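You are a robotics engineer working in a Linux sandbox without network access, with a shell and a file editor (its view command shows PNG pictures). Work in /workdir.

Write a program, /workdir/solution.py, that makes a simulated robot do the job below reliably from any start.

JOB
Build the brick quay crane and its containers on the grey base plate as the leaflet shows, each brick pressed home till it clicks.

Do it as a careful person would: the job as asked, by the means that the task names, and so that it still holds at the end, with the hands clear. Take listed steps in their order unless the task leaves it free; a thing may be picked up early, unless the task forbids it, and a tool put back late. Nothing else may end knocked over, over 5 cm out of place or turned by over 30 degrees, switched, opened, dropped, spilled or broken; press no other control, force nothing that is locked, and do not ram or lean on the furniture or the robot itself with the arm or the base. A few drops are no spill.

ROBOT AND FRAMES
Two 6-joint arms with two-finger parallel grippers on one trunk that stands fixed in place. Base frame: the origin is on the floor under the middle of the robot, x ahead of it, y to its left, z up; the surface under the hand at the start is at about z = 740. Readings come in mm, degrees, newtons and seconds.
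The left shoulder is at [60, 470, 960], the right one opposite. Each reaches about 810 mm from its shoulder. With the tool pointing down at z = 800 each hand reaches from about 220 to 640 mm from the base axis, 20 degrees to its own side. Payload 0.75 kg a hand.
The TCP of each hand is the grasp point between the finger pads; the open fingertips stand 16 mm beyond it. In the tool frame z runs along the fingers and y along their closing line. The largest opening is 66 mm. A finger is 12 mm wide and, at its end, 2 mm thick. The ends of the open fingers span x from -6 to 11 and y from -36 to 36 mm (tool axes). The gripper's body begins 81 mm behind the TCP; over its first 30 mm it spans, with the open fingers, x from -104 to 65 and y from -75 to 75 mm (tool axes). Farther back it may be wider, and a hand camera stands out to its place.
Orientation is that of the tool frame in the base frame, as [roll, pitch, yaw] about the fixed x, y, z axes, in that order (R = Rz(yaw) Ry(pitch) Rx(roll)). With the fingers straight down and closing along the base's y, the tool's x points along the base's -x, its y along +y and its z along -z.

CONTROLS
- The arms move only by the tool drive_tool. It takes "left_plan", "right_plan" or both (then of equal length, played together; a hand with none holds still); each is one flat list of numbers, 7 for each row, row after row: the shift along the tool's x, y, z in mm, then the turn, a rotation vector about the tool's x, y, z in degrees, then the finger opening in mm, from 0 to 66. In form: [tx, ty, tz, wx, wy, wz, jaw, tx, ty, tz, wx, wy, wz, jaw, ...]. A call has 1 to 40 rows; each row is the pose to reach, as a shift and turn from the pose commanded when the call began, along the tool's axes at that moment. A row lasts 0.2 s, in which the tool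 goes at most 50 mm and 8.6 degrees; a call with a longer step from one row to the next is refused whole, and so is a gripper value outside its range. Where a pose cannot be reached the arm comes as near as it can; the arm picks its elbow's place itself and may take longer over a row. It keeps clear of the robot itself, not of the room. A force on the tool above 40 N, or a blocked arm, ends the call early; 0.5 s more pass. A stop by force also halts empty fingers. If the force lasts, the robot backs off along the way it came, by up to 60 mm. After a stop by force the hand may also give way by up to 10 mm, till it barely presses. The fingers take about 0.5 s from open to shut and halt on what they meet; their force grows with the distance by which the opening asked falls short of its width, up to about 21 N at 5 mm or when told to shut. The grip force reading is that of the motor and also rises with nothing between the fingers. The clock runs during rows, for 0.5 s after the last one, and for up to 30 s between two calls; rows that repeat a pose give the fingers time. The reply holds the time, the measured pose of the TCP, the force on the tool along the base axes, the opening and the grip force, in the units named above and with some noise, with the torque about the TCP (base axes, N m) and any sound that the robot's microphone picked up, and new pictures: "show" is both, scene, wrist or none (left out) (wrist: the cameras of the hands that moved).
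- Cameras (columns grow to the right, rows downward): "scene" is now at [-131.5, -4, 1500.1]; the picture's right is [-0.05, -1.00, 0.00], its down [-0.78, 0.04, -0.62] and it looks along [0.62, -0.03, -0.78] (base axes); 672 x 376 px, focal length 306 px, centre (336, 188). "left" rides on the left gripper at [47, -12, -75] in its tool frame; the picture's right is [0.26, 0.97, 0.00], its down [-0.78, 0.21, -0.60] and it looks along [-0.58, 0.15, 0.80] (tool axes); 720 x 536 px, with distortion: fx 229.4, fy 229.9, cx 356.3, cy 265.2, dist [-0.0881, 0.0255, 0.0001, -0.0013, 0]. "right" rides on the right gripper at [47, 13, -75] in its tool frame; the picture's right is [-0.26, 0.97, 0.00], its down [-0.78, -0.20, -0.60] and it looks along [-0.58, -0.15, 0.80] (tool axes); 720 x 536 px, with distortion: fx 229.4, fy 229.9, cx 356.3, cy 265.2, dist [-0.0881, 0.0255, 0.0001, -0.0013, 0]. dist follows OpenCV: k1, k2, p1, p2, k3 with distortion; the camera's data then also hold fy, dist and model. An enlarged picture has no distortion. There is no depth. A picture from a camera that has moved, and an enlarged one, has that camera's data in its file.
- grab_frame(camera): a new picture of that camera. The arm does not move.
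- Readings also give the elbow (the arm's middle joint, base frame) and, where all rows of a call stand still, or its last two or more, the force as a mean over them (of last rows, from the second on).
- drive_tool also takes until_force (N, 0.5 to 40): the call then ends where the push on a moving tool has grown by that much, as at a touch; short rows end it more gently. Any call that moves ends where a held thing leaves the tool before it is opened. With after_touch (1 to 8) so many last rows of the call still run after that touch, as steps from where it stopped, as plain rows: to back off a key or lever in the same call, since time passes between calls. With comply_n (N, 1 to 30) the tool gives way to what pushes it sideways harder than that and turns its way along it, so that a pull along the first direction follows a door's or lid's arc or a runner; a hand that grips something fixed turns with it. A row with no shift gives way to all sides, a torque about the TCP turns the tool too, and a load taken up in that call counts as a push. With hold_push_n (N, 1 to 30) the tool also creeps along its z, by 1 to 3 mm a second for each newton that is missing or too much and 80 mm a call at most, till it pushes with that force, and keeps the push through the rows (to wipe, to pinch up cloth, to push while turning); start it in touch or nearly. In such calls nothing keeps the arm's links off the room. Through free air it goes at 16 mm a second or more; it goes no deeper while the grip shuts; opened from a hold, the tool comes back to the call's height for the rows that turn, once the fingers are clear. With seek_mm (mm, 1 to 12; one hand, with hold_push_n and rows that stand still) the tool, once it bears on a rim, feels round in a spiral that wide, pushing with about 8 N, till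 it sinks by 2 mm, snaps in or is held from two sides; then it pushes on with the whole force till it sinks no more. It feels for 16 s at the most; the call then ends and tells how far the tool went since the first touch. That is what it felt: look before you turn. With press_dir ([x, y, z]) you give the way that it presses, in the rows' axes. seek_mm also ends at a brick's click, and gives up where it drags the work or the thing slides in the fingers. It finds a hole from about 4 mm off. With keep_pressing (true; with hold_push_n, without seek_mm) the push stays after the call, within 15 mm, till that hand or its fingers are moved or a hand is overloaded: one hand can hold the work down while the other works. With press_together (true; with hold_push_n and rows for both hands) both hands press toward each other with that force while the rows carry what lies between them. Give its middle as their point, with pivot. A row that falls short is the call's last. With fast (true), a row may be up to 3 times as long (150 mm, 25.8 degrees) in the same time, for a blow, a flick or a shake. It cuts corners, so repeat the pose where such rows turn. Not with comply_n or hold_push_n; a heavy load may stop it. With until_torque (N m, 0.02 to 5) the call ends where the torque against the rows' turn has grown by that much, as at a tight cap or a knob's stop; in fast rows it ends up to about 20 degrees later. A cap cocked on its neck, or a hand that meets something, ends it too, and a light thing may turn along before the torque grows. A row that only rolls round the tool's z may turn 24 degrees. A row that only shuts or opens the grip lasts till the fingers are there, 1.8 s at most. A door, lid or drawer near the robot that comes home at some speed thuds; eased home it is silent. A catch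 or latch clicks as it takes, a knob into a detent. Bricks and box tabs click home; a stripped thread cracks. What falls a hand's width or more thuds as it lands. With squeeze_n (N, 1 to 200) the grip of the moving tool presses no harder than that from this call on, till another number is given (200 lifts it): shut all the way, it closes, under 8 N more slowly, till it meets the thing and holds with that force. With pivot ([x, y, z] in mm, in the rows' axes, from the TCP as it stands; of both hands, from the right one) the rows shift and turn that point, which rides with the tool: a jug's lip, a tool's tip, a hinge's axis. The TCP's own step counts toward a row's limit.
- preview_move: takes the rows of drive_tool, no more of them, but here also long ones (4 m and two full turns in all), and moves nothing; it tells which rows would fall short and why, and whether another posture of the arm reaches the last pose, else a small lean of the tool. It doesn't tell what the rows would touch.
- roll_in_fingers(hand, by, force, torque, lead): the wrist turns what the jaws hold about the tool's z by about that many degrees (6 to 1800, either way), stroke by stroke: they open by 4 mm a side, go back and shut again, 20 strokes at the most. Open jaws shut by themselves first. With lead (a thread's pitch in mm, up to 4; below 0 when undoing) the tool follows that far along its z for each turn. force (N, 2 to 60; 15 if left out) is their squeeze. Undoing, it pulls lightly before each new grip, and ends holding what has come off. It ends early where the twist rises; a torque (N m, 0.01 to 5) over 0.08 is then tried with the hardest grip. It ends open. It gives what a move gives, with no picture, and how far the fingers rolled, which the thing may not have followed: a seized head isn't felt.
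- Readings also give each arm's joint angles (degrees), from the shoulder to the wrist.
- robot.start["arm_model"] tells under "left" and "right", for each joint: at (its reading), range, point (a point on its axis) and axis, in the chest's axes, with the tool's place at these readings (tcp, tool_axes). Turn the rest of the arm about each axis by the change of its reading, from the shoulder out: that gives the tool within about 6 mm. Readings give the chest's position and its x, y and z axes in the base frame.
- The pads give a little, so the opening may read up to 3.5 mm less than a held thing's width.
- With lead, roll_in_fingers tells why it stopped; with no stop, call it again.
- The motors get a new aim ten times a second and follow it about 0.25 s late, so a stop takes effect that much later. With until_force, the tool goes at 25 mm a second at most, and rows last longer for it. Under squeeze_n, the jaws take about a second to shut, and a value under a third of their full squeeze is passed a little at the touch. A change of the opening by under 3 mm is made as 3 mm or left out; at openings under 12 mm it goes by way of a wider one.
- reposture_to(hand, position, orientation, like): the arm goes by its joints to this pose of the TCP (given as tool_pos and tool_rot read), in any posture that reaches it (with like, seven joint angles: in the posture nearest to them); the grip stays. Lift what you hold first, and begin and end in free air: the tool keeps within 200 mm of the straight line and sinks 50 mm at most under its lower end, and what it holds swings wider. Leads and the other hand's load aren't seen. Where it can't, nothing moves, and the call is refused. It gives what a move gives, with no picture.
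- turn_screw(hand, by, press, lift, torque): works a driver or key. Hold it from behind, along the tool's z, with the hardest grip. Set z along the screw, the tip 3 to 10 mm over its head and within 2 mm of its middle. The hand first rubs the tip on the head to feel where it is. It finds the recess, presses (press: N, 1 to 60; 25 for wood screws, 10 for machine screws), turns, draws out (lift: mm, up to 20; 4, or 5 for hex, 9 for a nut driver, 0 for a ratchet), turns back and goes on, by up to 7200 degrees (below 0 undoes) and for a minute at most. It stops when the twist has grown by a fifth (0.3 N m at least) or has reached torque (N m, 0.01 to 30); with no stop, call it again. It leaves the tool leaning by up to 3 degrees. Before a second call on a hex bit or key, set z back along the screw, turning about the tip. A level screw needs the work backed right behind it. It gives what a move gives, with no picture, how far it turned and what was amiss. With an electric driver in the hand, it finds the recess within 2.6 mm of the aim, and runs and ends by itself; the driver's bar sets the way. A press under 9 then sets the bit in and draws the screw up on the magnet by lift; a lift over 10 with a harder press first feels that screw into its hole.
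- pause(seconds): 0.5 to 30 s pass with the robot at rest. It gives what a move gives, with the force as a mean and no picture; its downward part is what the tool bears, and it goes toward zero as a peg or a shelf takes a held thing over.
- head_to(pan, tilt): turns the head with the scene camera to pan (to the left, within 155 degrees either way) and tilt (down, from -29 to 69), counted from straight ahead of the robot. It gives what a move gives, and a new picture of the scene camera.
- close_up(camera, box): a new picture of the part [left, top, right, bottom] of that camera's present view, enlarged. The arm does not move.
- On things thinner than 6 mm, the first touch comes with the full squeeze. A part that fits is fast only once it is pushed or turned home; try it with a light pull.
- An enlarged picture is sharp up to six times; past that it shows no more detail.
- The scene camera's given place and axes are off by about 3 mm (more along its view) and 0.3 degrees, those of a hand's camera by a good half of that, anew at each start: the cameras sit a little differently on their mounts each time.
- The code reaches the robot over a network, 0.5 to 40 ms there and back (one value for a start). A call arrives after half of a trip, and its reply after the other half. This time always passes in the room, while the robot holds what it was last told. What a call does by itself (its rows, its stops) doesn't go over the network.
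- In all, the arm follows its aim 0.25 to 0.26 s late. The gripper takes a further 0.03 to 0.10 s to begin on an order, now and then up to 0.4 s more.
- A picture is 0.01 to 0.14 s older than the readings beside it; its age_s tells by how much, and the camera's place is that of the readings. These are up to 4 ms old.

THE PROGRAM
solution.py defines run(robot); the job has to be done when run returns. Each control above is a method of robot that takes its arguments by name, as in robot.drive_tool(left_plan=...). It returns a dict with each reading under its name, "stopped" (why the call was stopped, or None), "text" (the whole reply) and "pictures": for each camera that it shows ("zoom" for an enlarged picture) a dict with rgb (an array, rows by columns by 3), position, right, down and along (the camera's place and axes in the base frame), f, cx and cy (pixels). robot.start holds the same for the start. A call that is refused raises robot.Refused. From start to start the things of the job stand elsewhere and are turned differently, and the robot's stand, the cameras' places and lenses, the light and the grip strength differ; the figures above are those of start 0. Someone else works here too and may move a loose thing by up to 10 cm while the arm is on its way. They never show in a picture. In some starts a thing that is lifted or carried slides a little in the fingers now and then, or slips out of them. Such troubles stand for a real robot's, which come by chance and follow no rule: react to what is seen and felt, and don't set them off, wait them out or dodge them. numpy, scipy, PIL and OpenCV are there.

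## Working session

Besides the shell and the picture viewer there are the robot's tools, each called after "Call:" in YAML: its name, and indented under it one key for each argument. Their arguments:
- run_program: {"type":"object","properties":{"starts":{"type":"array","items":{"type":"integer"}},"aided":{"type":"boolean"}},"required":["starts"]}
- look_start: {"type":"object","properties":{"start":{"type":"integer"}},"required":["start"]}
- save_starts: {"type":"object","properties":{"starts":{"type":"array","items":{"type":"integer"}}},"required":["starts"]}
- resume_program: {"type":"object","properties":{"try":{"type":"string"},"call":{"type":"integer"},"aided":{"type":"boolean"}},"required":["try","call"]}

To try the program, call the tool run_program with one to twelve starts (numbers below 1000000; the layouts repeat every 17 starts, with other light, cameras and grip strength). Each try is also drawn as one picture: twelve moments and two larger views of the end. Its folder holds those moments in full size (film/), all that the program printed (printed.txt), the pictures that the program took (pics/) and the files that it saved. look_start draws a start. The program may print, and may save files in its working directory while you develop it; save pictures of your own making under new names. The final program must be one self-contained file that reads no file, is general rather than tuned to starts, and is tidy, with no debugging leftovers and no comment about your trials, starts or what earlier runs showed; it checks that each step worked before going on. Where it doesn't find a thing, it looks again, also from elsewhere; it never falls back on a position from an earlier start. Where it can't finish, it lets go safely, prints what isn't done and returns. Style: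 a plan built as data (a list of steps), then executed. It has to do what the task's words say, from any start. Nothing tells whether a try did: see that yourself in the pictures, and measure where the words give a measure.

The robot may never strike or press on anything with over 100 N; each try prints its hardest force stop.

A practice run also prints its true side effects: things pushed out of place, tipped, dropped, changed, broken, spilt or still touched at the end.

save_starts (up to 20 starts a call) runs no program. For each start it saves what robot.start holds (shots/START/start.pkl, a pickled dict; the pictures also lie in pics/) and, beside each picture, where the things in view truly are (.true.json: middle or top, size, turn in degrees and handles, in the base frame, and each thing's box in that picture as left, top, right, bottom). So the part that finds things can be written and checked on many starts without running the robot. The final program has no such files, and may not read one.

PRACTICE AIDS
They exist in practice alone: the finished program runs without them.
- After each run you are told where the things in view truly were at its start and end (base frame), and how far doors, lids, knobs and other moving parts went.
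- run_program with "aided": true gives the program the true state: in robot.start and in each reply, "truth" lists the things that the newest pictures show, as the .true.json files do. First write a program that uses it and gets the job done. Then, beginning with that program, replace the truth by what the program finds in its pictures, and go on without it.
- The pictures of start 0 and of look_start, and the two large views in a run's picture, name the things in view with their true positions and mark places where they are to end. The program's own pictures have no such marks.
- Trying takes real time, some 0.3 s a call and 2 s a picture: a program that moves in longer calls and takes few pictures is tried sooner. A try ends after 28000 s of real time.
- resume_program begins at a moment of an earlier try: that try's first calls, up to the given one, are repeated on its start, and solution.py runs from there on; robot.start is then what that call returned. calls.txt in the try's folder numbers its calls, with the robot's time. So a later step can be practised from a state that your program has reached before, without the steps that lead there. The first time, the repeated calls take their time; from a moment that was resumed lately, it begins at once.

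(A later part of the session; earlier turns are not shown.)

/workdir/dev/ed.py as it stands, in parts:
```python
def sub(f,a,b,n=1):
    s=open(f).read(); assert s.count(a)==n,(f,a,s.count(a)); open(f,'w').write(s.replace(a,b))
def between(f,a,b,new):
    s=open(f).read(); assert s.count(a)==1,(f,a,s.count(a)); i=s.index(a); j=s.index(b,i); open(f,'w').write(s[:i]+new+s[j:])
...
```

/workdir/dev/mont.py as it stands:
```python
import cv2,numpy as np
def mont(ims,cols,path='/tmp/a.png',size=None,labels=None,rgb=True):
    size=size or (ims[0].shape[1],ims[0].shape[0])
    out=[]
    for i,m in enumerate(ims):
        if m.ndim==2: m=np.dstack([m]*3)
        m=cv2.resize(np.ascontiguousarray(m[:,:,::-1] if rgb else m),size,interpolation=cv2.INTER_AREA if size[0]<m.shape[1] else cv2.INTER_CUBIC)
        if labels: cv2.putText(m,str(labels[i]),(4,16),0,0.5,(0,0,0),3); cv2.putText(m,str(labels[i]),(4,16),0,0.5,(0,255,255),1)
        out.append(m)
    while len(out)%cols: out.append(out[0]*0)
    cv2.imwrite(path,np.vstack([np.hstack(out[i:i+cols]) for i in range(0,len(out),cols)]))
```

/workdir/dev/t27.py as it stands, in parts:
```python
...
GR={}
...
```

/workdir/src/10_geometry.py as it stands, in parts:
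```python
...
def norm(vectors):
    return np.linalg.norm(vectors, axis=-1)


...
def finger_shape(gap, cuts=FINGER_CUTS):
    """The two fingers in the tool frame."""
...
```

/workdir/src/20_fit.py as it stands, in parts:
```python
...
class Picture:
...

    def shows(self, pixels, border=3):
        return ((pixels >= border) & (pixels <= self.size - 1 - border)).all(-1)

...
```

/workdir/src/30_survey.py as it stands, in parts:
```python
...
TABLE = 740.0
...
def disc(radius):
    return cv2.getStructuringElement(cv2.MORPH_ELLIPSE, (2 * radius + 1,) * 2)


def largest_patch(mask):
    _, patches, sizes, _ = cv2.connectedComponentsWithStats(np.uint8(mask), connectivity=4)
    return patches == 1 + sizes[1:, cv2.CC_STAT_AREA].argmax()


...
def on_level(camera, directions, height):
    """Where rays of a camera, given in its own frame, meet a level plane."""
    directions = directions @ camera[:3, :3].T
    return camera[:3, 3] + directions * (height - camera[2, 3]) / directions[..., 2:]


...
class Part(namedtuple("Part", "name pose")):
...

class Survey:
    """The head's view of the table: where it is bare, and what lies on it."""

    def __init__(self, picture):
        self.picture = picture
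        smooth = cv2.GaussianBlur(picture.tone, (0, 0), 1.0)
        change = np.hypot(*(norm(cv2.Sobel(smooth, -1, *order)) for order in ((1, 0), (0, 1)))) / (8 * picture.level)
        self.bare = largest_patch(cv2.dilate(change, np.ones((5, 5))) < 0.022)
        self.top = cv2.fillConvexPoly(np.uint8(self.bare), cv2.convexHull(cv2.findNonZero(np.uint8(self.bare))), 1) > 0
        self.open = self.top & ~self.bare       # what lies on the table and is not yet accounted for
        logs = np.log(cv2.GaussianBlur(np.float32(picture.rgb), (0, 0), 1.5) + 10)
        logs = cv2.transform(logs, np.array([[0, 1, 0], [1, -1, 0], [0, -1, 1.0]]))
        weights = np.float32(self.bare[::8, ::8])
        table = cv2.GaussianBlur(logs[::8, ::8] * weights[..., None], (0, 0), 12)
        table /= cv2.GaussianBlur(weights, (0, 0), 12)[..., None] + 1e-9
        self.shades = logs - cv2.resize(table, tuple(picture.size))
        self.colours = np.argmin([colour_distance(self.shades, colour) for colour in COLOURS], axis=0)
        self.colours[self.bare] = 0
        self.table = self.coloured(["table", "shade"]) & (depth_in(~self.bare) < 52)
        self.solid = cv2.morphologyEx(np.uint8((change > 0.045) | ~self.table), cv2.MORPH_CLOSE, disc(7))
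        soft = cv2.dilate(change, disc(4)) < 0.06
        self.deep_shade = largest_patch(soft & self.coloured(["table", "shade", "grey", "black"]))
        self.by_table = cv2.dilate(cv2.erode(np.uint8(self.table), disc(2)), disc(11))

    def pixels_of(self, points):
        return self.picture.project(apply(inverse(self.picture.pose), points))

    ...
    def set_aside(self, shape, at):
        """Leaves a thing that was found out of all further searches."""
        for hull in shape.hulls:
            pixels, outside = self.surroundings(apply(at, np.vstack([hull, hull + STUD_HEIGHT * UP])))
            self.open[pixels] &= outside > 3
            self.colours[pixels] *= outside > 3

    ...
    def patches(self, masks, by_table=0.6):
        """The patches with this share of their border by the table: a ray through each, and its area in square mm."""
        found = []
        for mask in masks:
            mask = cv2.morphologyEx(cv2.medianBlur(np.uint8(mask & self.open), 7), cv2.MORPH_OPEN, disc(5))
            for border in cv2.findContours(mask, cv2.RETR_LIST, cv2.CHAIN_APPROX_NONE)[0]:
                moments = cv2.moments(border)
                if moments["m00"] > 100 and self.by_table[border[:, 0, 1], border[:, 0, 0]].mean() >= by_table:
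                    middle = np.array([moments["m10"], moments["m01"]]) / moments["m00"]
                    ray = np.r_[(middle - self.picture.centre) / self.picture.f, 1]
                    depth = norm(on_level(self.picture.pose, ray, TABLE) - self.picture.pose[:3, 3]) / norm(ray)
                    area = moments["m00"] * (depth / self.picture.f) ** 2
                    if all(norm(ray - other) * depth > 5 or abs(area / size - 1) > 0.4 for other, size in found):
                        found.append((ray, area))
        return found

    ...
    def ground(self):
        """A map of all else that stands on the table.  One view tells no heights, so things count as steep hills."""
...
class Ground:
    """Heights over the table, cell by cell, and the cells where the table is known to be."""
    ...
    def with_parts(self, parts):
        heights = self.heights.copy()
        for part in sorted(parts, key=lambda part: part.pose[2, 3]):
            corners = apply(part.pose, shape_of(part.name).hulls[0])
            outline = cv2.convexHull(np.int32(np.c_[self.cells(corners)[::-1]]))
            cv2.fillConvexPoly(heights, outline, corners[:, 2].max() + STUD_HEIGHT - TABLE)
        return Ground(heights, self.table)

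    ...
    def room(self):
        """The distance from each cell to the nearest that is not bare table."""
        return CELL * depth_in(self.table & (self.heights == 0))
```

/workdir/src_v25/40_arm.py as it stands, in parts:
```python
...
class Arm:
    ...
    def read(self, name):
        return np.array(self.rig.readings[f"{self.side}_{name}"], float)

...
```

```bash
cd /workdir && cat src/70_builder.py
```

```text
# -------------------------------------------------------------------------------- building

HEAD_VIEWS = ((-6, 52), (-18, 54), (8, 50))
ON_STUDS = 3.9                                  # a part that rests on the studs' tops is this high over its seat
ALIGNED = 0.55                                  # the studs surely take a part from this far off
PULL = 12.0                                     # a part is tried by lifting it this far
NUDGES = np.vstack([np.zeros((2, 3)), 0.6 * ring(4)])
TAPS, CARRIES, ATTEMPTS = 12, 10, 7


def forces_for(name):
    """How hard a held part is pressed; any harder and it would slide in the fingers."""
    return (10, 15) if is_narrow(name) else (12, 20) if KINDS[name].length == 2 or is_flat(name) else (12, 20, 26)


def push_spots(steps):
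    """Where fingers can push on these parts, over each group of studs that holds one."""
    for k, step in enumerate(steps):
        kind, studs = KINDS[step.kind], studs_under(step)
        for group in [studs] if kind.length <= 4 else [studs[:4], studs[-4:], studs]:
            spot = seat_of(step) + group.mean(0) + (6 * (kind.form == "slope"), 0, kind.height + 1.5)
            if all((np.abs(spot - seat_of(other))[:2] > half_size(other.kind)).any() for other in steps[k + 1:]):
                yield spot


class Builder:
    """Knows what lies where, and carries the steps out."""

    def __init__(self, robot):
        self.rig = Rig(robot)
        self.hands = [Hand(self.rig, side) for side in ("left", "right")]
        self.at_work = list(self.hands)
        self.plate, self.built, self.loose = None, (), []
        self.head_view = None
        self.bare_ground = Ground(np.zeros(MAP_SIZE, np.float32), np.zeros(MAP_SIZE, bool))
        self.pressed = False                    # whether the next step's part may be stuck on its studs

    @property
    def on_plate(self):
        """The steps whose parts stand on the base plate, whether they are home or not."""
        return tuple(PLAN[:len(self.built) + (self.pressed and not any(hand.load for hand in self.hands))])

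    def crane(self, steps):
        return [Part("base plate", self.plate)] + [Part(step.kind, self.plate @ pose(seat_of(step))) for step in steps]

    def ground(self, without=None, before=None):
        """All that stands on the table, now or when a later step is due."""
        crane = [] if self.plate is None else self.crane(PLAN[:PLAN.index(before)] if before else self.on_plate)
        return self.bare_ground.with_parts(crane + [part for part in self.loose if part is not without])

    def landmarks(self):
        plate = shape_of("base plate", self.on_plate), standing(self.plate)
        return [plate] + [(shape_of(part.name), part.pose) for part in self.loose if part.stands]

    def wanted(self, but=()):
        """The names of the parts that ought to lie loose, without these."""
        names = Counter(step.kind for step in PLAN[len(self.built) + self.pressed:])
        names -= Counter(part.name for part in (*but, *(hand.load for hand in self.hands if hand.load)))
        return list(names.elements())

    def forget(self, part):
        self.loose = [other for other in self.loose if other is not part]

    # ------------------------------------------------------------------ getting about

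    def travel(self, hand, goal):
        self.park(but=hand)
        self.at_work = [hand]
        hand.move(*plan_way(hand, hand.drawn_in(goal), self.ground()))

    def park(self, but=None):
        for hand in [hand for hand in self.at_work if hand is not but]:
            hand.move(*plan_way(hand, offset(330, hand.shoulder[1], TABLE + 350) @ DOWN, self.ground()))
            self.at_work.remove(hand)

    # ------------------------------------------------------------------ looking

    def survey(self):
        """Finds the base plate and the loose parts with the head, which turns further while any is missing.

        Gives the parts that have turned up in new places.
        """
        self.park()
        names, known, first, findings = self.wanted(), self.loose, self.plate is None, []
        for pan, tilt in HEAD_VIEWS:
            view = Survey(self.rig.head_picture(pan, tilt))
            plate = view.find_plate(self.on_plate, self.plate)
            if plate is not None:
                parts = view.find_parts(names) if names else []
                findings.append((plate, parts + view.hidden_parts(names, parts, known), view))
                if len(findings[-1][1]) == len(names):
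                    break
        if not findings:
            raise Trouble("the base plate is not to be seen")
        self.plate, self.loose, self.head_view = max(findings, key=lambda finding: len(finding[1]))
        self.bare_ground = self.head_view.ground()
        if not self.built and self.plate[1, 0] > 0:
            self.plate = self.plate @ offset(rz=180)        # the leaflet's front is the side toward the robot
        return [part for part in self.loose if not first and not any(
            other.name == part.name and other.stands == part.stands and norm((other.pose - part.pose)[:3, 3]) < 10
            for other in known)]

    def inspect(self, spot, name):
        """Looks round a spot with a hand's camera for a part that may lie in any way, also on other parts."""
        hand = min(self.hands, key=lambda hand: norm(spot - hand.shoulder[:2]) - 150 * (hand in self.at_work))
        self.calibrate(hand)
        hand.jaw = 66.0
        self.travel(hand, offset(np.clip(spot[0] + 30, 370, 560), spot[1], TABLE + 200) @ DOWN)
        picture = hand.look()
        picture.pose = hand.camera(picture)
        view, (plate, *parts) = Survey(picture), self.crane(self.on_plate) + self.loose
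        view.set_aside(finger_shape(66, FINGER_CUTS[:4]), hand.pose)
        for part in parts:
            view.set_aside(shape_of(part.name), part.pose)
        leads = view.leads(name)
        view.set_aside(shape_of(plate.name), plate.pose)
        known = Ground(0 * self.bare_ground.heights, self.bare_ground.table).with_parts([plate] + parts)
        for ray in sorted(leads, key=lambda ray: norm(on_level(picture.pose, ray, TABLE)[:2] - spot)):
            if spots := known.floors(picture.pose, ray, shape_of(name).length / 2):
                fit = hand.make_out(name, spots)
                apart = known.depth(apply(fit.pose, [shape_of(name).middle])) < 2
                if apart and fit.count > 50 and view.likeness(name, fit) > least_score(name) + 0.07:
                    upright = fit.pose[2, 3] < TABLE + 3 and fit.pose[2, 2] > 0.998
                    self.loose.append(Part(name, standing(fit.pose) if upright else fit.pose))
                    self.head_view.set_aside(shape_of(name), fit.pose)
                    self.bare_ground = self.head_view.ground()
                    return

    def search(self, doubtful):
        """Looks closely at these parts, which may have toppled, and all over the table for any that is missing."""
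        for part in doubtful:
            self.forget(part)
        spots = [self.plate[:2, 3] + shift for shift in ((0, 0), (110, 0))]
        spots += sorted(np.array([*product((340, 530), range(-450, 451, 180))]), key=lambda spot: norm(spot - spots[0]))
        for spot in [part.pose[:2, 3] for part in doubtful] + spots:
            for name in self.wanted(but=self.loose):
                self.inspect(spot, name)
        self.loose += [part for part in doubtful if part.name in self.wanted(but=self.loose)]

    def calibrate(self, hand):
        """Shows the hand's camera the base plate and some of the parts from four sides, unless it has seen them."""
        if hand.calibrated:
            return
        hand.jaw, pictures, ground = 66.0, [], self.ground().grown(CLEARANCE)
        spots = np.array([at[:2, 3] for _, at in self.landmarks()])
        costs = norm(spots - hand.shoulder[:2]) / 100 - 2 * (np.arange(len(spots)) == 0)
        for yaw in np.sign(hand.shoulder[1]) * np.array([0, 40, -50, -120]):
            views = np.array([hand.drawn_in(offset(*spot, TABLE + 115, rz=yaw) @ DOWN, 560) for spot in spots])
            best = np.argmin(costs + tool_costs(hand, views, 66, ground))
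            costs += 3 * (norm(spots - spots[best]) < 70)
            self.travel(hand, views[best])
            pictures.append(hand.look())
        hand.calibrate(pictures, self.landmarks())

    def find_part(self, hand, part, expected, reach):
        """The part's pose as this hand sees it.  A part that is not there is forgotten."""
        locate, expected = (hand.locate, standing(expected)) if part.stands else (hand.locate_stray, expected)
        fit = locate(hand.look(), shape_of(part.name), expected, reach)
        if fit.score < least_score(part.name):
            self.forget(part)
            raise Trouble(f"the {part.name} is not where it was")
        part.pose[:] = standing(fit.pose) if part.stands else fit.pose
        return pose(fit.pose[:3, 3], expected[:3, :3]) if is_narrow(part.name) and part.stands else fit.pose

    def find_plate(self, hand, reaches=(8,)):
        """Takes the base plate to be where this hand sees it, and gives the picture and the fit's score.

        A plate that has been moved is left to the head, since the hand may see neither of its ends.
        """
        shape, picture = shape_of("base plate", self.on_plate), hand.look()
        for reach in reaches:
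            fit = hand.locate(picture, shape, standing(self.plate), reach)
            if fit.score > least_score("base plate") and norm((fit.pose - self.plate)[:2, 3]) < PITCH / 2:
                self.plate = fit.pose
                return picture, fit.score
        raise Trouble("the base plate is not where it was")

    def compare(self, hand, step, seat):
        """How far beside its stud the held part's worst socket is, and how high the sockets are over the seat."""
        if not hand.measure_load() or hand.lowest_point(pose()) < -2:
            raise Trouble(f"the {step.kind} sits badly in the fingers")
        shifts = apply(inverse(self.plate @ seat) @ hand.pose @ hand.load.pose, studs_under(step)) - studs_under(step)
        return norm(shifts[:, :2]).max(), shifts[:, 2].mean()

    def off_seat(self, hand, step):
        """How far from its seat the hand sees the step's part, which may be home, on the studs' tops or aslant."""
        picture, _ = self.find_plate(hand)
        plate = inverse(hand.camera(picture)) @ self.plate
        seat, screens = plate @ pose(seat_of(step)), hand.screens() + [(shape_of("base plate", self.built), plate)]
        fits = [fit_shape(picture, shape_of(step.kind), seat @ offset(z=z), screens, slack=(3, 3, play, play, play, 1))
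                for z, play in ((0, 0.07), (ON_STUDS - 1, 0.07), (ON_STUDS / 2, 1))]
        fit = max(fits, key=lambda fit: fit.score)
        return norm((fit.pose - seat)[:3, 3]) if fit.score > least_score(step.kind) - 0.05 else np.inf

    # ------------------------------------------------------------------ handling

    def pick(self, part, carry):
        """Takes the part, unless it is seen to stand so that the carry has to be planned anew."""
        hand, grasp, flat = carry.hand, carry.grasp, is_flat(part.name) and part.stands
        hand.jaw = carry.opening
        self.travel(hand, raised(carry.source @ grasp, HOVER))
        seen = self.find_part(hand, part, carry.source, 10)
        moved = offset_of(inverse(carry.source) @ seen)
        if norm(moved[:3]) > 6 or norm(moved[3:]) > 8 or hand.spare(seen @ grasp) < 0:
            return False
        for allowed in (1.5, 2.0, 2.5, 3.0):
            hand.descend(seen @ grasp, (allowed - 0.5) * flat)
            seen = self.find_part(hand, part, seen, 3)
            along, across, above = apply(inverse(seen) @ hand.pose, TIP) - apply(grasp, TIP)
            hand.make_up_for(seen @ grasp, flat and above < 2)
            if max(abs(along), abs(across) / 2, abs(above) * (1.4 if flat else 0.7)) < allowed:
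                break
        else:
            raise Trouble(f"the fingers do not get down beside the {part.name}")
        ways = hand.grip(Part(part.name, seen))
        self.forget(part)
        hand.rise(HOVER)
        hand.measure_load(ways)
        return True

    def put_down(self, hand, opening, places):
        name, grasp = hand.load.name, inverse(hand.load.pose)
        opening = min(max(opening, round(hand.gap) + 12), 66)
        _, place = best_place(hand, name, grasp, opening, places, self.ground())
        self.travel(hand, raised(place @ grasp, HOVER))
        hand.measure_load()
        aim = raised(place, max(TABLE - hand.lowest_point(place), 0))
        for beyond in (1.0, 2.5, 4.0):
            hand.descend(aim @ inverse(hand.load.pose), beyond)
            landed = hand.pose @ hand.load.pose
            if landed[2, 3] < aim[2, 3] + 1.5 * beyond:
                break
        else:
            raise Trouble(f"something lies where the {name} was to be put down")
        hand.release(opening)
        self.loose.append(Part(name, standing(landed) if Part(name, place).stands else landed))
        hand.rise(HOVER)

    def tap(self, hand, step, seat, beyond):
        """Brings the held part down to the studs' tops and compares it with its seat."""
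        tool = seat @ offset(z=ON_STUDS) @ inverse(hand.load.pose)
        hand.descend(self.plate @ tool, beyond)
        self.find_plate(hand, (2, 8))
        hand.make_up_for(self.plate @ tool, beyond > 0)
        return self.compare(hand, step, seat)

    def felt_seat(self, hand, step, seat):
        """The seat, shifted by what the camera errs in a narrow part's distance.  That is felt on the stud's rim."""
        _, above = self.tap(hand, step, seat @ offset(y=3), 2.7)
        sight = apply(seat, 10 * UP) - (inverse(self.plate) @ hand.pose @ hand.mount)[:3, 3]
        return pose((above - ON_STUDS) * sight / sight[2]) @ seat

    def set_on_studs(self, hand, step, seat):
        """Sets the held part lightly on its studs, as often as it takes to meet them.

        A first descent in free air tells where the arm comes to rest.
        """
        self.tap(hand, step, seat @ offset(z=4), 0)
        aim, felt_with = seat, pose()
        for allowed in ALIGNED + 0.025 * np.arange(TAPS):
            if self.rig.clicked:
                return
            if is_narrow(step.kind) and norm((hand.load.pose - felt_with)[:3, 3]) > 0.5:
                aim, felt_with = self.felt_seat(hand, step, seat), hand.load.pose
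            aside, above = self.tap(hand, step, aim, 1.5)
            if above < ON_STUDS + 2.5 and aside < allowed:
                return
        raise Trouble(f"the {step.kind} does not come to rest over its studs")

    def has_caught(self, hand, step, seat):
        """Whether a part that was pressed is seen to have sunk, or holds in a light pull."""
        _, score = self.find_plate(hand, (2, 8))
        aside, above = self.compare(hand, step, seat)
        if aside < 1 and above < ON_STUDS - 0.55 and not is_narrow(step.kind):
            return True
        tool, plate = hand.pose, self.plate
        hand.rise(PULL)
        with suppress(Trouble):
            if self.find_plate(hand)[1] > 0.8 * score and self.plate[2, 3] < TABLE + 2:
                return False
        self.plate = plate
        hand.move(tool, pace=2.5)
        return True

    def fit_on(self, hand, step, seat):
        """Presses the held part on, till it clicks or has at least caught on its studs, and lets go of it."""
        self.travel(hand, raised(self.plate @ seat, 35) @ inverse(hand.load.pose))
        self.find_plate(hand)
        self.compare(hand, step, seat)
        self.rig.clicks = min(self.rig.clicks, 0)
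        for nudge in NUDGES:
            self.set_on_studs(hand, step, seat @ pose(nudge))
            self.pressed = True
            hand.press_home(apply(hand.load.pose, studs_under(step).mean(0)), forces_for(step.kind))
            if self.rig.clicked or self.has_caught(hand, step, seat):
                break
            self.pressed = False
        else:
            raise Trouble(f"the {step.kind} does not go onto its studs")
        hand.release(opening_for(step.kind) - 4)
        hand.rise(45)

    def point_at(self, spot, shift=np.zeros(3)):
        """Brings shut fingers over a spot.  Gives the hand and its pose on the spot, in the base plate's frame."""
        hand, tool = best_poke(self.hands, self.plate, spot, self.ground(), shift)
        self.calibrate(hand)
        hand.jaw = 0.0
        self.travel(hand, raised(tool, 35))
        return hand, inverse(self.plate) @ tool

    def push_home(self, step):
        """Pushes on a part, harder and harder, till it clicks; and on all the others, as one may have come loose."""
        for effort, steps in ((2, [step]), (3, [step]), (3, self.on_plate), (4, [step])):
            for spot in push_spots(steps):
                hand, tool = self.point_at(spot)
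                if self.off_seat(hand, step) > ON_STUDS + 2 and steps == [step]:
                    return False
                hand.descend(self.plate @ tool, 1.0)
                hand.press_home(TIP, (14, 21, 27, 33)[:effort])
                hand.rise(40)
                if self.rig.clicked:
                    return True
        return self.off_seat(hand, step) < 1.5

    def settle(self, step):
        """A part that was pressed on is built once it is home; if it won't go home, it is a loose part again."""
        home = self.rig.clicked or self.push_home(step)
        self.pressed, self.rig.clicks = False, 0
        if not home:
            raise Trouble(f"the {step.kind} has not gone home")
        self.built += (step,)

    def draw_plate_in(self, step):
        """Slides the base plate nearer if the hands cannot reach the step's seat."""
        shift = plate_shift(self.hands, PLAN[PLAN.index(step):], self.plate, self.bare_ground, self.loose)
        if shift.any():
            hand, tool = self.point_at(PLATE * UP, shift)
            self.find_plate(hand)
            hand.descend(self.plate @ tool, 1.0)
            hand.drag(shift)
            hand.rise(HOVER)
            self.plate = pose(shift) @ self.plate
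            self.search(self.survey())

    # ------------------------------------------------------------------ the steps

    def carry_aside(self, step, chosen):
        """A part that this step would wall in, if there is one, and the carry that takes it away."""
        def pick_cost(part, before):
            return min(loose_picks(hand, part, self.ground(part, before))[0].cost for hand in self.hands)

        later = PLAN[PLAN.index(step) + 1:]
        for part in self.loose:
            due = [other for other in later if other.kind == part.name]
            if due and part is not chosen and norm((part.pose - self.plate @ pose(seat_of(step)))[:2, 3]) < 150:
                cost = pick_cost(part, later[0])
                if cost > 2.5 and cost > pick_cost(part, step) + 0.5:
                    grounds = self.ground(part), self.ground(part, due[-1])
                    carry = best_relay(self.hands, due[-1], part, self.plate, *grounds)
                    if carry.cost < np.inf:
                        return part, carry
        return None

    def choose_carry(self, step):
        """The part that is to be taken next, and its carry.  Strays come first, as they may be in the way."""
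        options = [(part, best_righting(self.hands, part, self.plate, self.ground(part)))
                   for part in self.loose if not part.stands]
        options = options or [(part, next_carry(self.hands, step, part, self.plate, self.ground(part)))
                              for part in self.loose if part.name == step.kind]
        if not options:
            raise Trouble(f"no {step.kind} is to be seen")
        part, carry = min(options, key=lambda option: option[1].cost + norm((option[0].pose - self.plate)[:2, 3]) / 300)
        if carry.cost == np.inf:
            raise Trouble(f"the {part.name} is out of reach")
        return part.stands and self.carry_aside(step, part) or (part, carry)

    def make_carry(self, part, carry, step):
        if not carry.hand.calibrated:
            self.calibrate(carry.hand)
        elif self.pick(part, carry):
            if carry.seat is None:
                self.put_down(carry.hand, carry.opening, carry.places)
                if not part.stands:
                    self.search(self.loose[-1:])
            else:
                self.fit_on(carry.hand, step, carry.seat)

    def build(self, step):
        self.draw_plate_in(step)
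        for _ in range(CARRIES):
            if not self.pressed:
                self.make_carry(*self.choose_carry(step), step)
            if self.pressed:
                self.settle(step)
            if step in self.built:
                return
        raise Trouble(f"no good way is found for the {step.kind}")

    def empty_hands(self):
        for hand in self.hands:
            if hand.load:
                self.put_down(hand, 0, righting_places(hand.load.name, self.ground(), self.hands, self.plate))

    def back_off(self):
        """Lets go of a part that may be stuck on its studs, and lifts the hands."""
        self.pressed |= self.rig.clicked
        for hand in self.at_work:
            if hand.load and (self.pressed or hand.gap < 8):
                hand.release(opening_for(hand.load.name) - 4)
            hand.rise(40)

    def recover(self):
        """Gets the hands clear and empty, and looks at everything anew."""
        self.back_off()
        moved = self.survey()
        self.empty_hands()
        self.search(moved)

    def carry_out(self, step):
        for hand in self.hands:
            hand.shunned = []
        for attempt in range(ATTEMPTS):
            try:
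                if attempt or self.plate is None:
                    self.recover()
                self.build(step)
                return True
            except TROUBLES as trouble:
                print(f"panel {step.panel}, {step.kind}: {trouble}")
                for hand in self.at_work:
                    hand.shunned.append(hand.pose)
                    hand.calibrated &= attempt % 2 == 0
        return False

    def finish(self):
        """Leaves the hands empty and clear, however far the work has got."""
        for action in (self.back_off, self.empty_hands, self.survey, self.empty_hands, self.park):
            with suppress(*TROUBLES):
                action()


def run(robot):
    builder = Builder(robot)
    for step in PLAN:
        if not builder.carry_out(step):
            break
    builder.finish()
    left = PLAN[len(builder.built):]
    if left:
        print("not done:", ", ".join(f"{step.kind} (panel {step.panel})" for step in left))
```

```bash
cd /workdir && cat dev/t27.py dev/drops.py dev/e20.py dev/trace.py dev/ed.py dev/mk.sh
```

```text
# leads in the far pictures of the drop dataset
exec(open('/workdir/dev/drops.py').read())
GR={}
for s in D:
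    if s['run'] not in GR:
        e=[e for e in s['L'] if 'survey' in e['notes']][0]; v=Survey(survey_pic(s['L'],e['i'])); N=e['notes']['survey']
        v.set_aside(shape_of('base plate'),N['plate'])
        for n,p in N['loose']: v.set_aside(shape_of(n),p)
        GR[s['run']]=v.ground()
ims=[]; tot=miss=0; false=[]
for s in D:
    e=s['far']; h=hand_at(s['run'],e,e['notes']['far']); p=picof(e); h.exact=p.pose@inverse(h.given_mount); p.pose=h.camera(p); v=Survey(p)
    parts=[Part(st.kind,s['plate']@pose(seat_of(st))) for st in PLAN[:s['built']]]+[Part(*x) for x in s['loose']]
    v.set_aside(finger_shape(66,FINGER_CUTS[:4]),h.pose)
    for q in parts: v.set_aside(shape_of(q.name),q.pose)
    known=Ground(0*GR[s['run']].heights,GR[s['run']].table).with_parts([Part('base plate',s['plate'])]+parts)
    leads=[r for r in v.leads(s['name']) if known.floors(p.pose,r,shape_of(s['name']).length/2)]
    c=np.array(s['truth']['centre']); vis=s['known'] and p.shows(v.pixels_of(c),20) and not finger_shape(66).hides(h.mount[:3,3],apply(inverse(h.pose),[c]),4)[0]
    d=[norm(on_level(p.pose,r,c[2])-c) for r in leads]; false.append(len(leads))
    im=p.rgb.copy(); im[v.open]=im[v.open]*.6+np.array([(0,0,0),(40,40,40),(0,100,100),(100,100,100),(100,0,100),(0,50,100),(0,0,100),(0,100,0),(100,0,0),(100,50,0),(100,100,0)])[v.colours[v.open]]
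    for r in leads: cv2.circle(im,tuple(np.int32(p.project(r))),8,(255,255,0),2)
    cv2.putText(im,'%d %s'%(s['k'],s['name']),(3,24),0,.9,(255,255,0),2)
    if vis:
        tot+=1
        if min(d,default=99)>12+shape_of(s['name']).length/8: miss+=1; print('missed',s['k'],s['name'],np.round(d)); ims.append(im); continue
    if len(leads)>3: ims.append(im)
print(tot,miss,np.bincount(false)); mont(ims[:12],4,size=(480,357))
import os; os.environ['OMP_NUM_THREADS']=os.environ['OPENBLAS_NUM_THREADS']='1'
exec(open('/workdir/dev/rp.py').read())
D=[]
for d in sorted(glob.glob('/workdir/runs/025*')):
    d=d.split('/')[-1]; L=loadrun(d)
    for e in L:
        if 'far' in e['notes']: D.append(dict(run=d,far=e,near=[],L=L,**{k:e['notes']['far'][k] for k in ('name','mode','over','at','truth','plate','built','loose')}))
        if 'near' in e['notes']: D[-1]['near'].append(e)
for k,s in enumerate(D):
    s['k']=k; t=s['truth']; s['known']=NAMES.get(t['name'])==s['name'] or (s['name']=='black drum' and t['name']=='black round brick')
    s['dist']=norm(np.array(t['centre'][:2])-s['at'][:2,3])


# ---- dev: drop parts and photograph them
def _run(robot):
    b=Builder(robot); b.survey(); rng=np.random.default_rng(int(b.plate[0,3]*1e4))
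    for step in PLAN[:rng.choice([0,0,5,11])]: b.carry_out(step)
    b.survey()
    for h in b.hands: b.calibrate(h)
    todo=[b.loose[k] for k in rng.permutation(len(b.loose))]; seen=set(); n=0
    for part in todo:
        if part.name in seen: continue
        seen.add(part.name)
        try:
            mode=rng.choice(['flat','tilt','flip'],p=[.4,.35,.25]); g=b.ground(part); best=Carry(np.inf)
            grasps,leans,rolls=grasps_of(part.name,0.0,54,0)
            for h in b.hands:
                (c,),(s,)=best_picks(h,part.name,part.pose[None],grasps,opening_for(part.name),g)
                c=c+((leans-{'flat':0,'tilt':24,'flip':54}[mode])/30)**2; k=c.argmin()
                if c[k]<best.cost: best=Carry(c[k],h,s[k],grasps[k],opening_for(part.name))
            if best.cost>5 or not b.pick(part,best): continue
            h=best.hand; g=b.ground(); tools=[]; over=rng.random()<.5 and n<5; n+=over
            free=free_places(part.name,g,b.hands,b.plate)
            for _ in range(300):
                spot=apply(b.plate,np.r_[rng.uniform(-1,1,2)*(105,58),0]) if over else free[rng.integers(len(free))][:3,3]
                top=g.grown(30).heights[g.cells(spot)]-30
                lean,roll=rng.uniform(-1,1,2)*{'flat':(12,5),'tilt':(55,35),'flip':(62,10)}[mode]
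                tools.append(offset(*spot[:2],TABLE+top+rng.uniform(55,80)+.3*shape_of(part.name).length*(mode!='flat'),rz=rng.uniform(0,360))@offset(rx=roll)@offset(ry=lean)@DOWN)
            tools=np.array(tools); c=tool_costs(h,tools,66,g.grown(15),3)
            if mode!='flat': c=c+(tools@h.load.pose)[:,2,2]*(3 if mode=='flip' else .3)
            if not over: c=c-np.minimum(g.room[g.cells(tools[:,:3,3])],70)/50
            tool=tools[(c+rng.random(len(c))*.3).argmin()]
            b.travel(h,tool); at=h.pose@h.load.pose; h.release(66); h.rise(30)
            _t('DROP',part.name,mode,over,offset_of(at))
            b.travel(h,offset(*at[:2,3]+rng.normal(0,30,2),TABLE+200)@DOWN); h.look()
            tr=min(_LOG[-1]['truth'],key=lambda t:norm(np.array(t['centre'][:2])-at[:2,3])+1000*(KINDS[part.name].colour not in t['name'])+1000*(abs(max(t['size'][:2])-shape_of(part.name).length)>9 and t['tilt']==0))
            spot=np.array(tr['centre']) if norm(np.array(tr['centre'][:2])-at[:2,3])<150 and KINDS[part.name].colour in tr['name'] else np.r_[at[:2,3],752]
            info=dict(name=part.name,mode=mode,over=over,at=at,truth=tr,plate=b.plate,built=len(b.built),loose=[(p.name,p.pose.copy()) for p in b.loose])
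            note(far=dict(_hs(h),**info)); _t('  truth',tr)
            b.loose.append(Part(part.name,offset(*spot[:2],spot[2]-10,rz=tr['yaw'])))
            for yaw in rng.uniform(-70,0)+np.array([0,70]):
                b.travel(h,offset(*spot[:2]+rng.normal(0,4,2),spot[2]+75,rz=yaw)@offset(x=25)@DOWN); h.look(); note(near=dict(_hs(h),**info))
        except TROUBLES as e:
            _t('skip',part.name,e)
            with suppress(*TROUBLES):
                for h in b.at_work:
                    if h.load: h.release(66)
                    h.rise(50)
    b.park(); b.rig.head_picture(-6,52)


# ---- dev tracing
import pickle as _pk, time as _time, traceback as _tb
np.set_printoptions(precision=1,suppress=True,linewidth=220)
_LOG=[]; _TR=[]; _ST=dict(taps=0,pics=0,surveys=0,pushes=0,picks=0); _B=[]
def _t(*a): _TR.append('%4d '%len(_LOG)+' '.join(('%.2f'%x if isinstance(x,(float,np.floating)) else str(x)) for x in a))
def note(**k): _LOG[-1]['notes'].update(k)
_call0=Rig.call
def _call(self,control,**a):
    r=_call0(self,control,**a)
    e={k:v for k,v in r.items() if k not in('pictures','text')}
    e['extra']=[l for l in r['text'].split('\n') if not l.startswith(('left_','right_','chest','head pan','t:','left joints','right joints','truth','stops so far')) and 'times;' not in l]
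    e['pictures']={c:{k:v for k,v in p.items() if k!='rgb'} for c,p in r.get('pictures',{}).items()}
    e['control']=control; e['args']=a; e['notes']={}; _ST['pics']+=len(e['pictures'])
    _LOG.append(e)
    if e['extra']: _t('      >>',e['extra'])
    return r
Rig.call=_call
def _wrap(cls,name,before=None,after=None):
    f=getattr(cls,name)
    def g(self,*a,**k):
        c=before(self,*a,**k) if before else None
        try: r=f(self,*a,**k)
        except Trouble as e:
            if not hasattr(e,'told'): e.told=1; _t('!!!!',name,e)
            raise
        if after: after(self,r,c,*a,**k)
        return r
    setattr(cls,name,g)
_FITS=[]; _fs=fit_shape
def fit_shape(*a,**k): f=_fs(*a,**k); _FITS.append(f); del _FITS[:-40]; return f
def _fitof(h):
    f=[f for f in _FITS[::-1] if np.allclose(h.mount@f.pose,h.load.pose)]; return (f[0].score,f[0].count) if f else (0.0,0)
def _count(k): _ST[k]+=1
def _xy(T): return np.r_[T[:2,3],yaw_of(T)]
def _hs(h): return dict(side=h.side,errors=h.errors.copy(),doubt=h.doubt.copy(),mount=h.mount,gap=h.gap,load=tuple(h.load) if h.load else None,trail=h.trail.copy(),given=(h.given_mount,h.shoulder,h.lengths))
_wrap(Builder,'__init__',after=lambda s,r,c,*a:_B.append(s))
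_wrap(Builder,'build',lambda s,step:(_t('== STEP',PLAN.index(step),step.kind,'t=%.0f'%s.rig.readings['t']),note(state=dict(built=len(s.built),plate=s.plate,loose=[(p.name,p.pose.copy()) for p in s.loose],hands=[_hs(h) for h in s.hands]))))
_wrap(Builder,'survey',lambda s,*a:_count('surveys'),lambda s,r,c,*a:(_t('survey plate',_xy(s.plate),'loose',len(s.loose),'built',len(s.built)),note(survey=dict(plate=s.plate,loose=[(p.name,p.pose.copy()) for p in s.loose],built=len(s.built)))))
_wrap(Hand,'calibrate',lambda h,*a:_t(' calibrate',h.side),lambda h,r,c,*a:_t(' calibrated',h.errors,'mount',(h.mount-h.given_mount)[:3,3]))
def _desc(k):
    g=k.grasp; return 'lean %.0f roll %.0f twist %.0f open %d cost %.1f'%(np.degrees(np.arctan2(g[2,0],-g[2,2])),np.degrees(np.arcsin(g[2,1])),np.degrees(np.arctan(-g[0,1]/g[1,1])),k.opening,k.cost)
_wrap(Builder,'pick',lambda s,p,k:(_count('picks'),_t(' pick',k.hand.side,p.name,_xy(k.source),_desc(k))),lambda s,r,c,*a:r or _t(' replan'))
_wrap(Builder,'put_down',lambda s,h,*a:_t(' put_down',h.side),lambda s,r,c,*a:_t(' put',_xy(s.loose[-1].pose)))
_wrap(Builder,'fit_on',lambda s,h,*a:_t(' fit_on',h.side),lambda s,r,c,*a:_t(' fitted',s.rig.clicked))
_wrap(Builder,'push_home',lambda s,*a:(_count('pushes'),_t(' push_home')),lambda s,r,c,*a:_t(' pushed',r))
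_wrap(Builder,'off_seat',after=lambda s,r,c,*a:_t('   off_seat',r))
_wrap(Builder,'has_caught',after=lambda s,r,c,*a:_t('   caught',r))
def _tilt(m): return np.degrees(np.arccos(np.clip(m[2,2],-1,1)))
def _state(s): return dict(built=len(s.built),on=len(s.on_plate),plate=s.plate,loose=[(p.name,p.pose.copy()) for p in s.loose],hands=[_hs(h) for h in s.hands])
_wrap(Builder,'search',lambda s,d:_t(' search',[p.name for p in d],'missing',s.wanted(s.loose)))
_wrap(Builder,'inspect',lambda s,spot,n:(_t(' inspect',n,spot),len(s.loose))[1],lambda s,r,c,spot,n:_t(' inspected',*([s.loose[-1].stands,s.loose[-1].pose[:3,3],'tilt',_tilt(s.loose[-1].pose)] if len(s.loose)>c else ['-'])))
_wrap(Survey,'leads',lambda v,n:note(leads=dict(_state(_B[0]),name=n)),lambda v,r,c,n:_t('  leads',len(r)))
_wrap(Hand,'make_out',after=lambda h,f,c,n,spots:(note(locate=dict(_hs(h),expected=f.pose,reach=0,shape=(n,()),spots=spots),found=f.pose,after=h.errors.copy()),_t('   make_out',f.score,f.count,f.pose[:3,3],'tilt',_tilt(f.pose),'levels',len(spots))))
_wrap(Hand,'locate_stray',lambda h,pic,sh,ex,reach:note(locate=dict(_hs(h),expected=ex,reach=reach,shape=sh.key)),lambda h,f,c,pic,sh,ex,reach:(note(found=f.pose,after=h.errors.copy()),_t('   stray',f.score,f.count,offset_of(inverse(ex)@f.pose))))
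_wrap(Arm,'drag',lambda h,sh:_t(' drag',h.side,sh))
_wrap(Hand,'locate',lambda h,pic,sh,ex,reach:note(locate=dict(_hs(h),expected=ex,reach=reach,shape=sh.key)),lambda h,f,c,pic,sh,ex,reach:(note(found=f.pose,after=h.errors.copy()),_t('   locate',f.score,f.count,offset_of(inverse(ex)@f.pose))))
_wrap(Hand,'measure_load',lambda h,*a:_hs(h),lambda h,f,c,*a:(note(load=c,found=h.load.pose),_t('   load',*_fitof(h),offset_of(inverse(c['load'][1])@h.load.pose),'gap',h.gap,'over %.1f'%-h.lowest_point(pose()))))
_wrap(Hand,'grip',after=lambda h,r,c,p:_t('   grip',h.gap))
_wrap(Arm,'descend',after=lambda h,r,c,goal,*a,**k:(_count('taps'),_t('  descend miss',apply(h.pose,TIP)-apply(goal,TIP),'Fz',h.read('wrist_force')[2]),note(descend=dict(goal=h.joints_for(goal),got=h.joints,cmd=h.solve(h.aim),trail=h.trail.copy(),side=h.side))))
_wrap(Arm,'press',lambda h,f,p:h.pose,lambda h,r,c,f,p:_t('  press',f,'moved',apply(h.pose,p)-apply(c,p),'F',h.read('wrist_force')))
_so=shape_of
def shape_of(*a): s=_so(*a); s.key=(a[0],tuple(tuple(x) for x in a[1]) if a[1:] else ()); return s
_wrap(Builder,'compare',after=lambda s,r,c,h,step,seat:_t('   rel %s miss %.2f'%(offset_of(inverse(s.plate@seat)@h.pose@h.load.pose),r[0])))
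_wrap(Builder,'felt_seat',after=lambda s,r,c,h,st,seat:_t('   lower',(r-seat)[:3,3]))
_run=run
def run(robot):
    t0=_time.time()
    try: _run(robot)
    except Exception: _t(_tb.format_exc()); print(_tb.format_exc())
    finally:
        _pk.dump(_LOG,open('log.pkl','wb')); open('trace.txt','w').write('\n'.join(_TR)+'\n')
        print('built',len(_B[0].built),'heard',{k:sum(str(e.get('heard')).count(k) for e in _LOG) for k in ('click','pop','thud')},'calls',len(_LOG),_ST,'real %.0f'%(_time.time()-t0))
def sub(f,a,b,n=1):
    s=open(f).read(); assert s.count(a)==n,(f,a,s.count(a)); open(f,'w').write(s.replace(a,b))
def between(f,a,b,new):
    s=open(f).read(); assert s.count(a)==1,(f,a,s.count(a)); i=s.index(a); j=s.index(b,i); open(f,'w').write(s[:i]+new+s[j:])
HD,G,F,S,A,H,P,B=('/workdir/src/'+n+'.py' for n in ('00_head','10_geometry','20_fit','30_survey','40_arm','50_hand','60_planner','70_builder')); T='/workdir/dev/trace.py'
#!/bin/bash
# dev/mk.sh extra files... -> solution.py
cd /workdir; cat src/*.py "$@" > solution.py; python3 -m py_compile solution.py && echo ok
```

```bash
cd /workdir && cat dev/rp.py dev/load.py | head -80; cat dev/t26.py | head -70
```

```text
exec(open('/workdir/dev/load.py').read())
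class FakeRobot:
    def __init__(s,n):
        s.start=pickle.load(open('/workdir/shots/%d/start.pkl'%(n if os.path.exists('/workdir/shots/%d'%n) else n%17),'rb'))
def startof(d): return int(d.split('start')[1])
def hand_at(d,e,st):
    """a Hand in the state that a note recorded"""
    rig=Rig(FakeRobot(startof(d))); h=Hand(rig,st['side']); rig.readings={**rig.readings,**e,st['side']+'_finger_gap':st['gap']}
    h.errors,h.doubt,h.mount,h.trail=st['errors'].copy(),st['doubt'].copy(),st['mount'],st['trail']; h.load=Part(*st['load']) if st['load'] else None
    if 'given' in st: h.given_mount,h.shoulder,h.lengths=st['given']
    h.given_mount,h.mount=(offset(*offset_of(m)) for m in (h.given_mount,h.mount))
    return h
def survey_pic(L,i):
    """the stitched picture of the last head_to at or before call i"""
    k=max(j for j in range(i) if L[j]['control']=='head_to'); return stitch(picof(L[k]),[picof(e) for e in L[k+1:k+7]])
def heads(L): return [e['i'] for e in L if e['control']=='head_to']
def crop_at(p,xyz,w=500):
    c=p.project(apply(inverse(p.pose),xyz)); return cv2.getRectSubPix(p.rgb,(w,w*3//4),tuple(map(float,c.round())))
import glob,sys,pickle,time,json,os
sys.path.insert(0,'/workdir/dev')
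from mont import mont
for _f in sorted(glob.glob('/workdir/src/*.py')): exec(compile(open(_f).read(),_f,'exec'))
np.set_printoptions(precision=2,suppress=True,linewidth=200)
MR=pose([46.62,11.65,-76.15],turn(-25.64,-33.38,100.82))
def draw(pic,items,scale=2,screens=(),crop=None,gain=1,dot=0):
    im=cv2.resize(np.clip(pic.rgb*float(gain),0,255).astype(np.uint8),None,fx=scale,fy=scale,interpolation=cv2.INTER_CUBIC); allp=[]
    for it in items:
        sh,T=it[:2]; e=visible_edges(pic,sh,T,it[2] if len(it)>2 else screens)
        px=(pic.project(apply(T,e[:,:3]))+.5)*scale-.5; allp.append(px)
        for p in px: cv2.circle(im,(int(round(p[0])),int(round(p[1]))),1 if scale>=2 else dot,(255,0,255),-1)
    if crop:
        a=np.vstack(allp); c=(a.min(0)+a.max(0))/2 if len(a) else np.array([100,100]); h=int(max(np.ptp(a,axis=0))*crop) if len(a) else 100
        im=cv2.getRectSubPix(im,(h,h),(float(int(c[0])),float(int(c[1]))))
    return im
def six(T): return np.r_[T[:3,3],rotvec(T)]
def loadrun(d):
    d=glob.glob('/workdir/runs/'+d)[0]
    L=pickle.load(open(d+'/log.pkl','rb'))
    files=sorted(glob.glob(d+'/pics/*.png'),key=lambda f:int(os.path.basename(f).split('_')[0]))
    files=[f for f in files if not os.path.basename(f).startswith('000_')]
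    k=0
    for i,e in enumerate(L):
        e['i']=i+1
        for c,p in e['pictures'].items():
            if k<len(files): e['file']=files[k]
            e['cam']=p; k+=1
    if k!=len(files): print('picture count differs',k,len(files))
    return L
def picof(e): return Picture(dict(e['cam'],rgb=cv2.imread(e['file'])[:,:,::-1]))
NAMES={'grey base plate':'base plate','red two-by-four brick':'red 2x4','blue two-by-four brick':'blue 2x4','green two-by-four brick':'green 2x4','white two-by-three brick':'white 2x3','black two-by-two brick':'black 2x2','yellow two-by-two brick':'yellow 2x2','blue two-by-two brick':'blue 2x2','red two-by-two brick':'red 2x2','clear blue two-by-two brick':'clear 2x2','yellow two-by-ten building plate':'yellow beam','black round brick':'black bollard','blue two-by-two sloped brick':'blue slope'}
def truepose(t): return pose([*t['centre'][:2],t['foot_top_z'][0]],turn(z=t['yaw']))
NAMES.update({'white two-by-two building plate':'white roof','orange round brick':'orange lamp'})
def mosaic(d):
    L=loadrun(d); w=[e for e in L if 'wide' in e['notes']][0]
    return stitch(picof(w),[picof(e) for e in L if 'scan' in e['notes']][:6]),w['notes'].get('things') or w.get('truth')
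def tilt_of(m): return np.degrees(np.arccos(np.clip(m[2, 2], -1, 1)))
# general-attitude search on the near pictures of the drop dataset
exec(open('/workdir/dev/drops.py').read())
from multiprocessing import Pool
def middle(name): return shape_of(name).hulls[0].mean(0)
def resting(name, attitude):
    """The part turned like this, with its middle over the origin and its lowest point level with it."""
    at = attitude @ pose(-middle(name))
    return raised(at, -apply(at, shape_of(name).edges[:, :3])[:, 2].min())
@lru_cache(None)
def lying_poses(name,fine):
    step=min(fine/shape_of(name).length,15)
    sym=symmetry(name)
    faces=[(offset(),sym),(offset(rx=180),sym)]+[(offset(ry=90)@offset(rz=q),360) for q in range(0,sym*(not is_flat(name)),30 if KINDS[name].form=='round' else 90)]
    if KINDS[name].form=='slope': faces.append((offset(ry=-142),360))
    out=[]
    for face,span in faces:
        for yaw in np.arange(0,span,step):
            a=offset(rz=yaw)@face
            out+=[resting(name,a),raised(resting(name,a),PLATE+STUD_HEIGHT)]
    return np.array(out)
def general(p,cam,name,spot,screens,fine=240,keep=30,rounds=(8,4),n=12):
    shape=shape_of(name); guesses=inverse(cam)@pose([*spot[:2],TABLE])@lying_poses(name,fine)
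    finds=search_near(p,shape,guesses,12+shape.length/8,screens,keep)
    rng=np.random.default_rng(0); m=pose(middle(name))
    def refine(gs): return sorted((fit_shape(p,shape,g,screens,(5,3,2,1.2),(4,4,4,12,12,12)) for g in gs),key=lambda f:-f.worth)
    fits=refine(f.pose for f in finds)
    for spread in rounds:
        fits=sorted(fits[:3]+refine(f.pose@m@offset(0,0,0,*rng.normal(0,spread,3))@inverse(m) for f in fits[:3] for _ in range(n)),key=lambda f:-f.worth)
    return fits[0]
OFF={}
for s in D:
    e=[e for e in s['L'] if 'survey' in e['notes']][0]; t=[t for x in s['L'][:12] for t in x.get('truth',[]) if 'base plate' in t['name']][0]
    OFF[s['run']]=(e['notes']['survey']['plate'][:3,3]-t['centre'])*(1,1,0)
def job(a):
    s=D[a[0]]; e=s['near'][a[1]]; h=hand_at(s['run'],e,e['notes']['near']); p=picof(e); cam=h.camera(p); t0=time.time()
    spot=OFF[s['run']]+np.array(s['truth']['centre'])+np.random.default_rng(a[0]).normal(0,3,3)
    if not p.shows(p.project(apply(inverse(cam),spot)),20): return None
    sc=h.screens()+[(shape_of('base plate',tuple(PLAN[:s['built']])),inverse(cam)@s['plate'])]*0
    f=general(p,cam,s['name'],spot,sc); w=cam@f.pose
    c=apply(w,(0,0,(KINDS[s['name']].height+4)/2)); err=c-s['truth']['centre']-OFF[s['run']]; dt=tilt_of(w)-s['truth']['tilt']
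    im=cv2.resize(draw(p,[(shape_of(s['name']),f.pose,sc)],2,crop=1.6,gain=1.3),(300,300)); cv2.putText(im,'%d %.2f'%(a[0],f.score),(3,16),0,.6,(255,255,0),2)
    return a,s['name'],f.score,f.count,err,dt,time.time()-t0,im,s['truth']['tilt']
if __name__=='__main__':
    R=[r for r in Pool(2).map(job,[(s['k'],j) for s in D if s['known'] for j in range(len(s['near'])) if (s['k']+j)%2==int(sys.argv[1])],1) if r]
    bad=[r for r in R if norm(r[4])>5 or abs(r[5])>5]
    for r in bad: print(r[0],r[1],'%.2f'%r[2],r[3],r[4].round(0),'tilt %d%+.0f'%(r[8],r[5]))
    good=[r for r in R if not any(r is b for b in bad)]
    print(len(R),'bad',len(bad),'time %.1f max %.1f'%(np.mean([r[6] for r in R]),max(r[6] for r in R)),'good scores',np.sort([r[2] for r in good])[:12])
    mont([r[7] for r in bad+sorted(good,key=lambda r:r[2])][:21],7,size=(280,280))
```

```bash
cd /workdir && cat > /tmp/e1.py <<'EOF'
exec(open('/workdir/dev/ed.py').read())
between(S,'class Survey:','        self.open = self.top','''class Survey:
    """A camera's view of the table: where it is bare, and what lies on it.

    The table is the largest plain patch in the picture, unless a map tells where it is.
    """

    def __init__(self, picture, ground=None):
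        self.picture = picture
        smooth = cv2.GaussianBlur(picture.tone, (0, 0), 1.0)
        change = np.hypot(*(norm(cv2.Sobel(smooth, -1, *order)) for order in ((1, 0), (0, 1)))) / (8 * picture.level)
        plain = cv2.dilate(change, np.ones((5, 5))) < 0.022
        top = self.bare = largest_patch(plain)
        if ground:
            rays = picture.rays(np.mgrid[:picture.size[0], :picture.size[1]].T)
            cells = ground.cells(on_level(picture.pose, rays, TABLE))
            top = ground.table[cells]
            self.bare = cv2.morphologyEx(np.uint8(plain & (ground.room[cells] > 0)), cv2.MORPH_OPEN, disc(16)) > 0
        self.top = cv2.fillConvexPoly(np.uint8(top), cv2.convexHull(cv2.findNonZero(np.uint8(top))), 1) > 0
''')
sub(S,'''                    middle = np.array([moments["m10"], moments["m01"]]) / moments["m00"]
                    ray = np.r_[(middle - self.picture.centre) / self.picture.f, 1]
''','''                    ray = self.picture.rays(np.array([moments["m10"], moments["m01"]]) / moments["m00"])
''')
sub(F,'''    def shows(self''','''    def rays(self, pixels):
        return np.insert((pixels - self.centre) / self.f, 2, 1, axis=-1)

    def shows(self''')
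EOF
python3 /tmp/e1.py
python3 - <<'EOF'
s=open('/workdir/dev/t27.py').read()
s=s.replace("; v=Survey(p)\n","\n").replace("    v.set_aside(finger_shape(66","    known=Ground(0*GR[s['run']].heights,GR[s['run']].table).with_parts([Part('base plate',s['plate'])]+parts); v=Survey(p,known)\n    v.set_aside(finger_shape(66",1)
s=s.replace("    known=Ground(0*GR[s['run']].heights,GR[s['run']].table).with_parts([Part('base plate',s['plate'])]+parts)\n","")
open('/workdir/dev/t27.py','w').write(s)
EOF
time python3 dev/t27.py
```

```text
missed 9 blue 2x2 []
missed 14 black 2x2 []
missed 17 blue 2x4 []
missed 43 blue 2x2 [29.]
missed 48 yellow 2x2 [54.]
missed 56 yellow 2x2 []
missed 57 red 2x2 []
missed 61 blue 2x2 []
missed 62 black 2x2 [171.]
missed 63 clear 2x2 []
missed 71 red 2x4 []
missed 75 red 2x2 []
missed 79 yellow beam [ 41. 254.]
missed 82 white 2x3 [332.]
52 14 [20 38 13  5  2  2  2  2]
real	0m54.791s
user	0m50.319s
sys	0m2.695s
```

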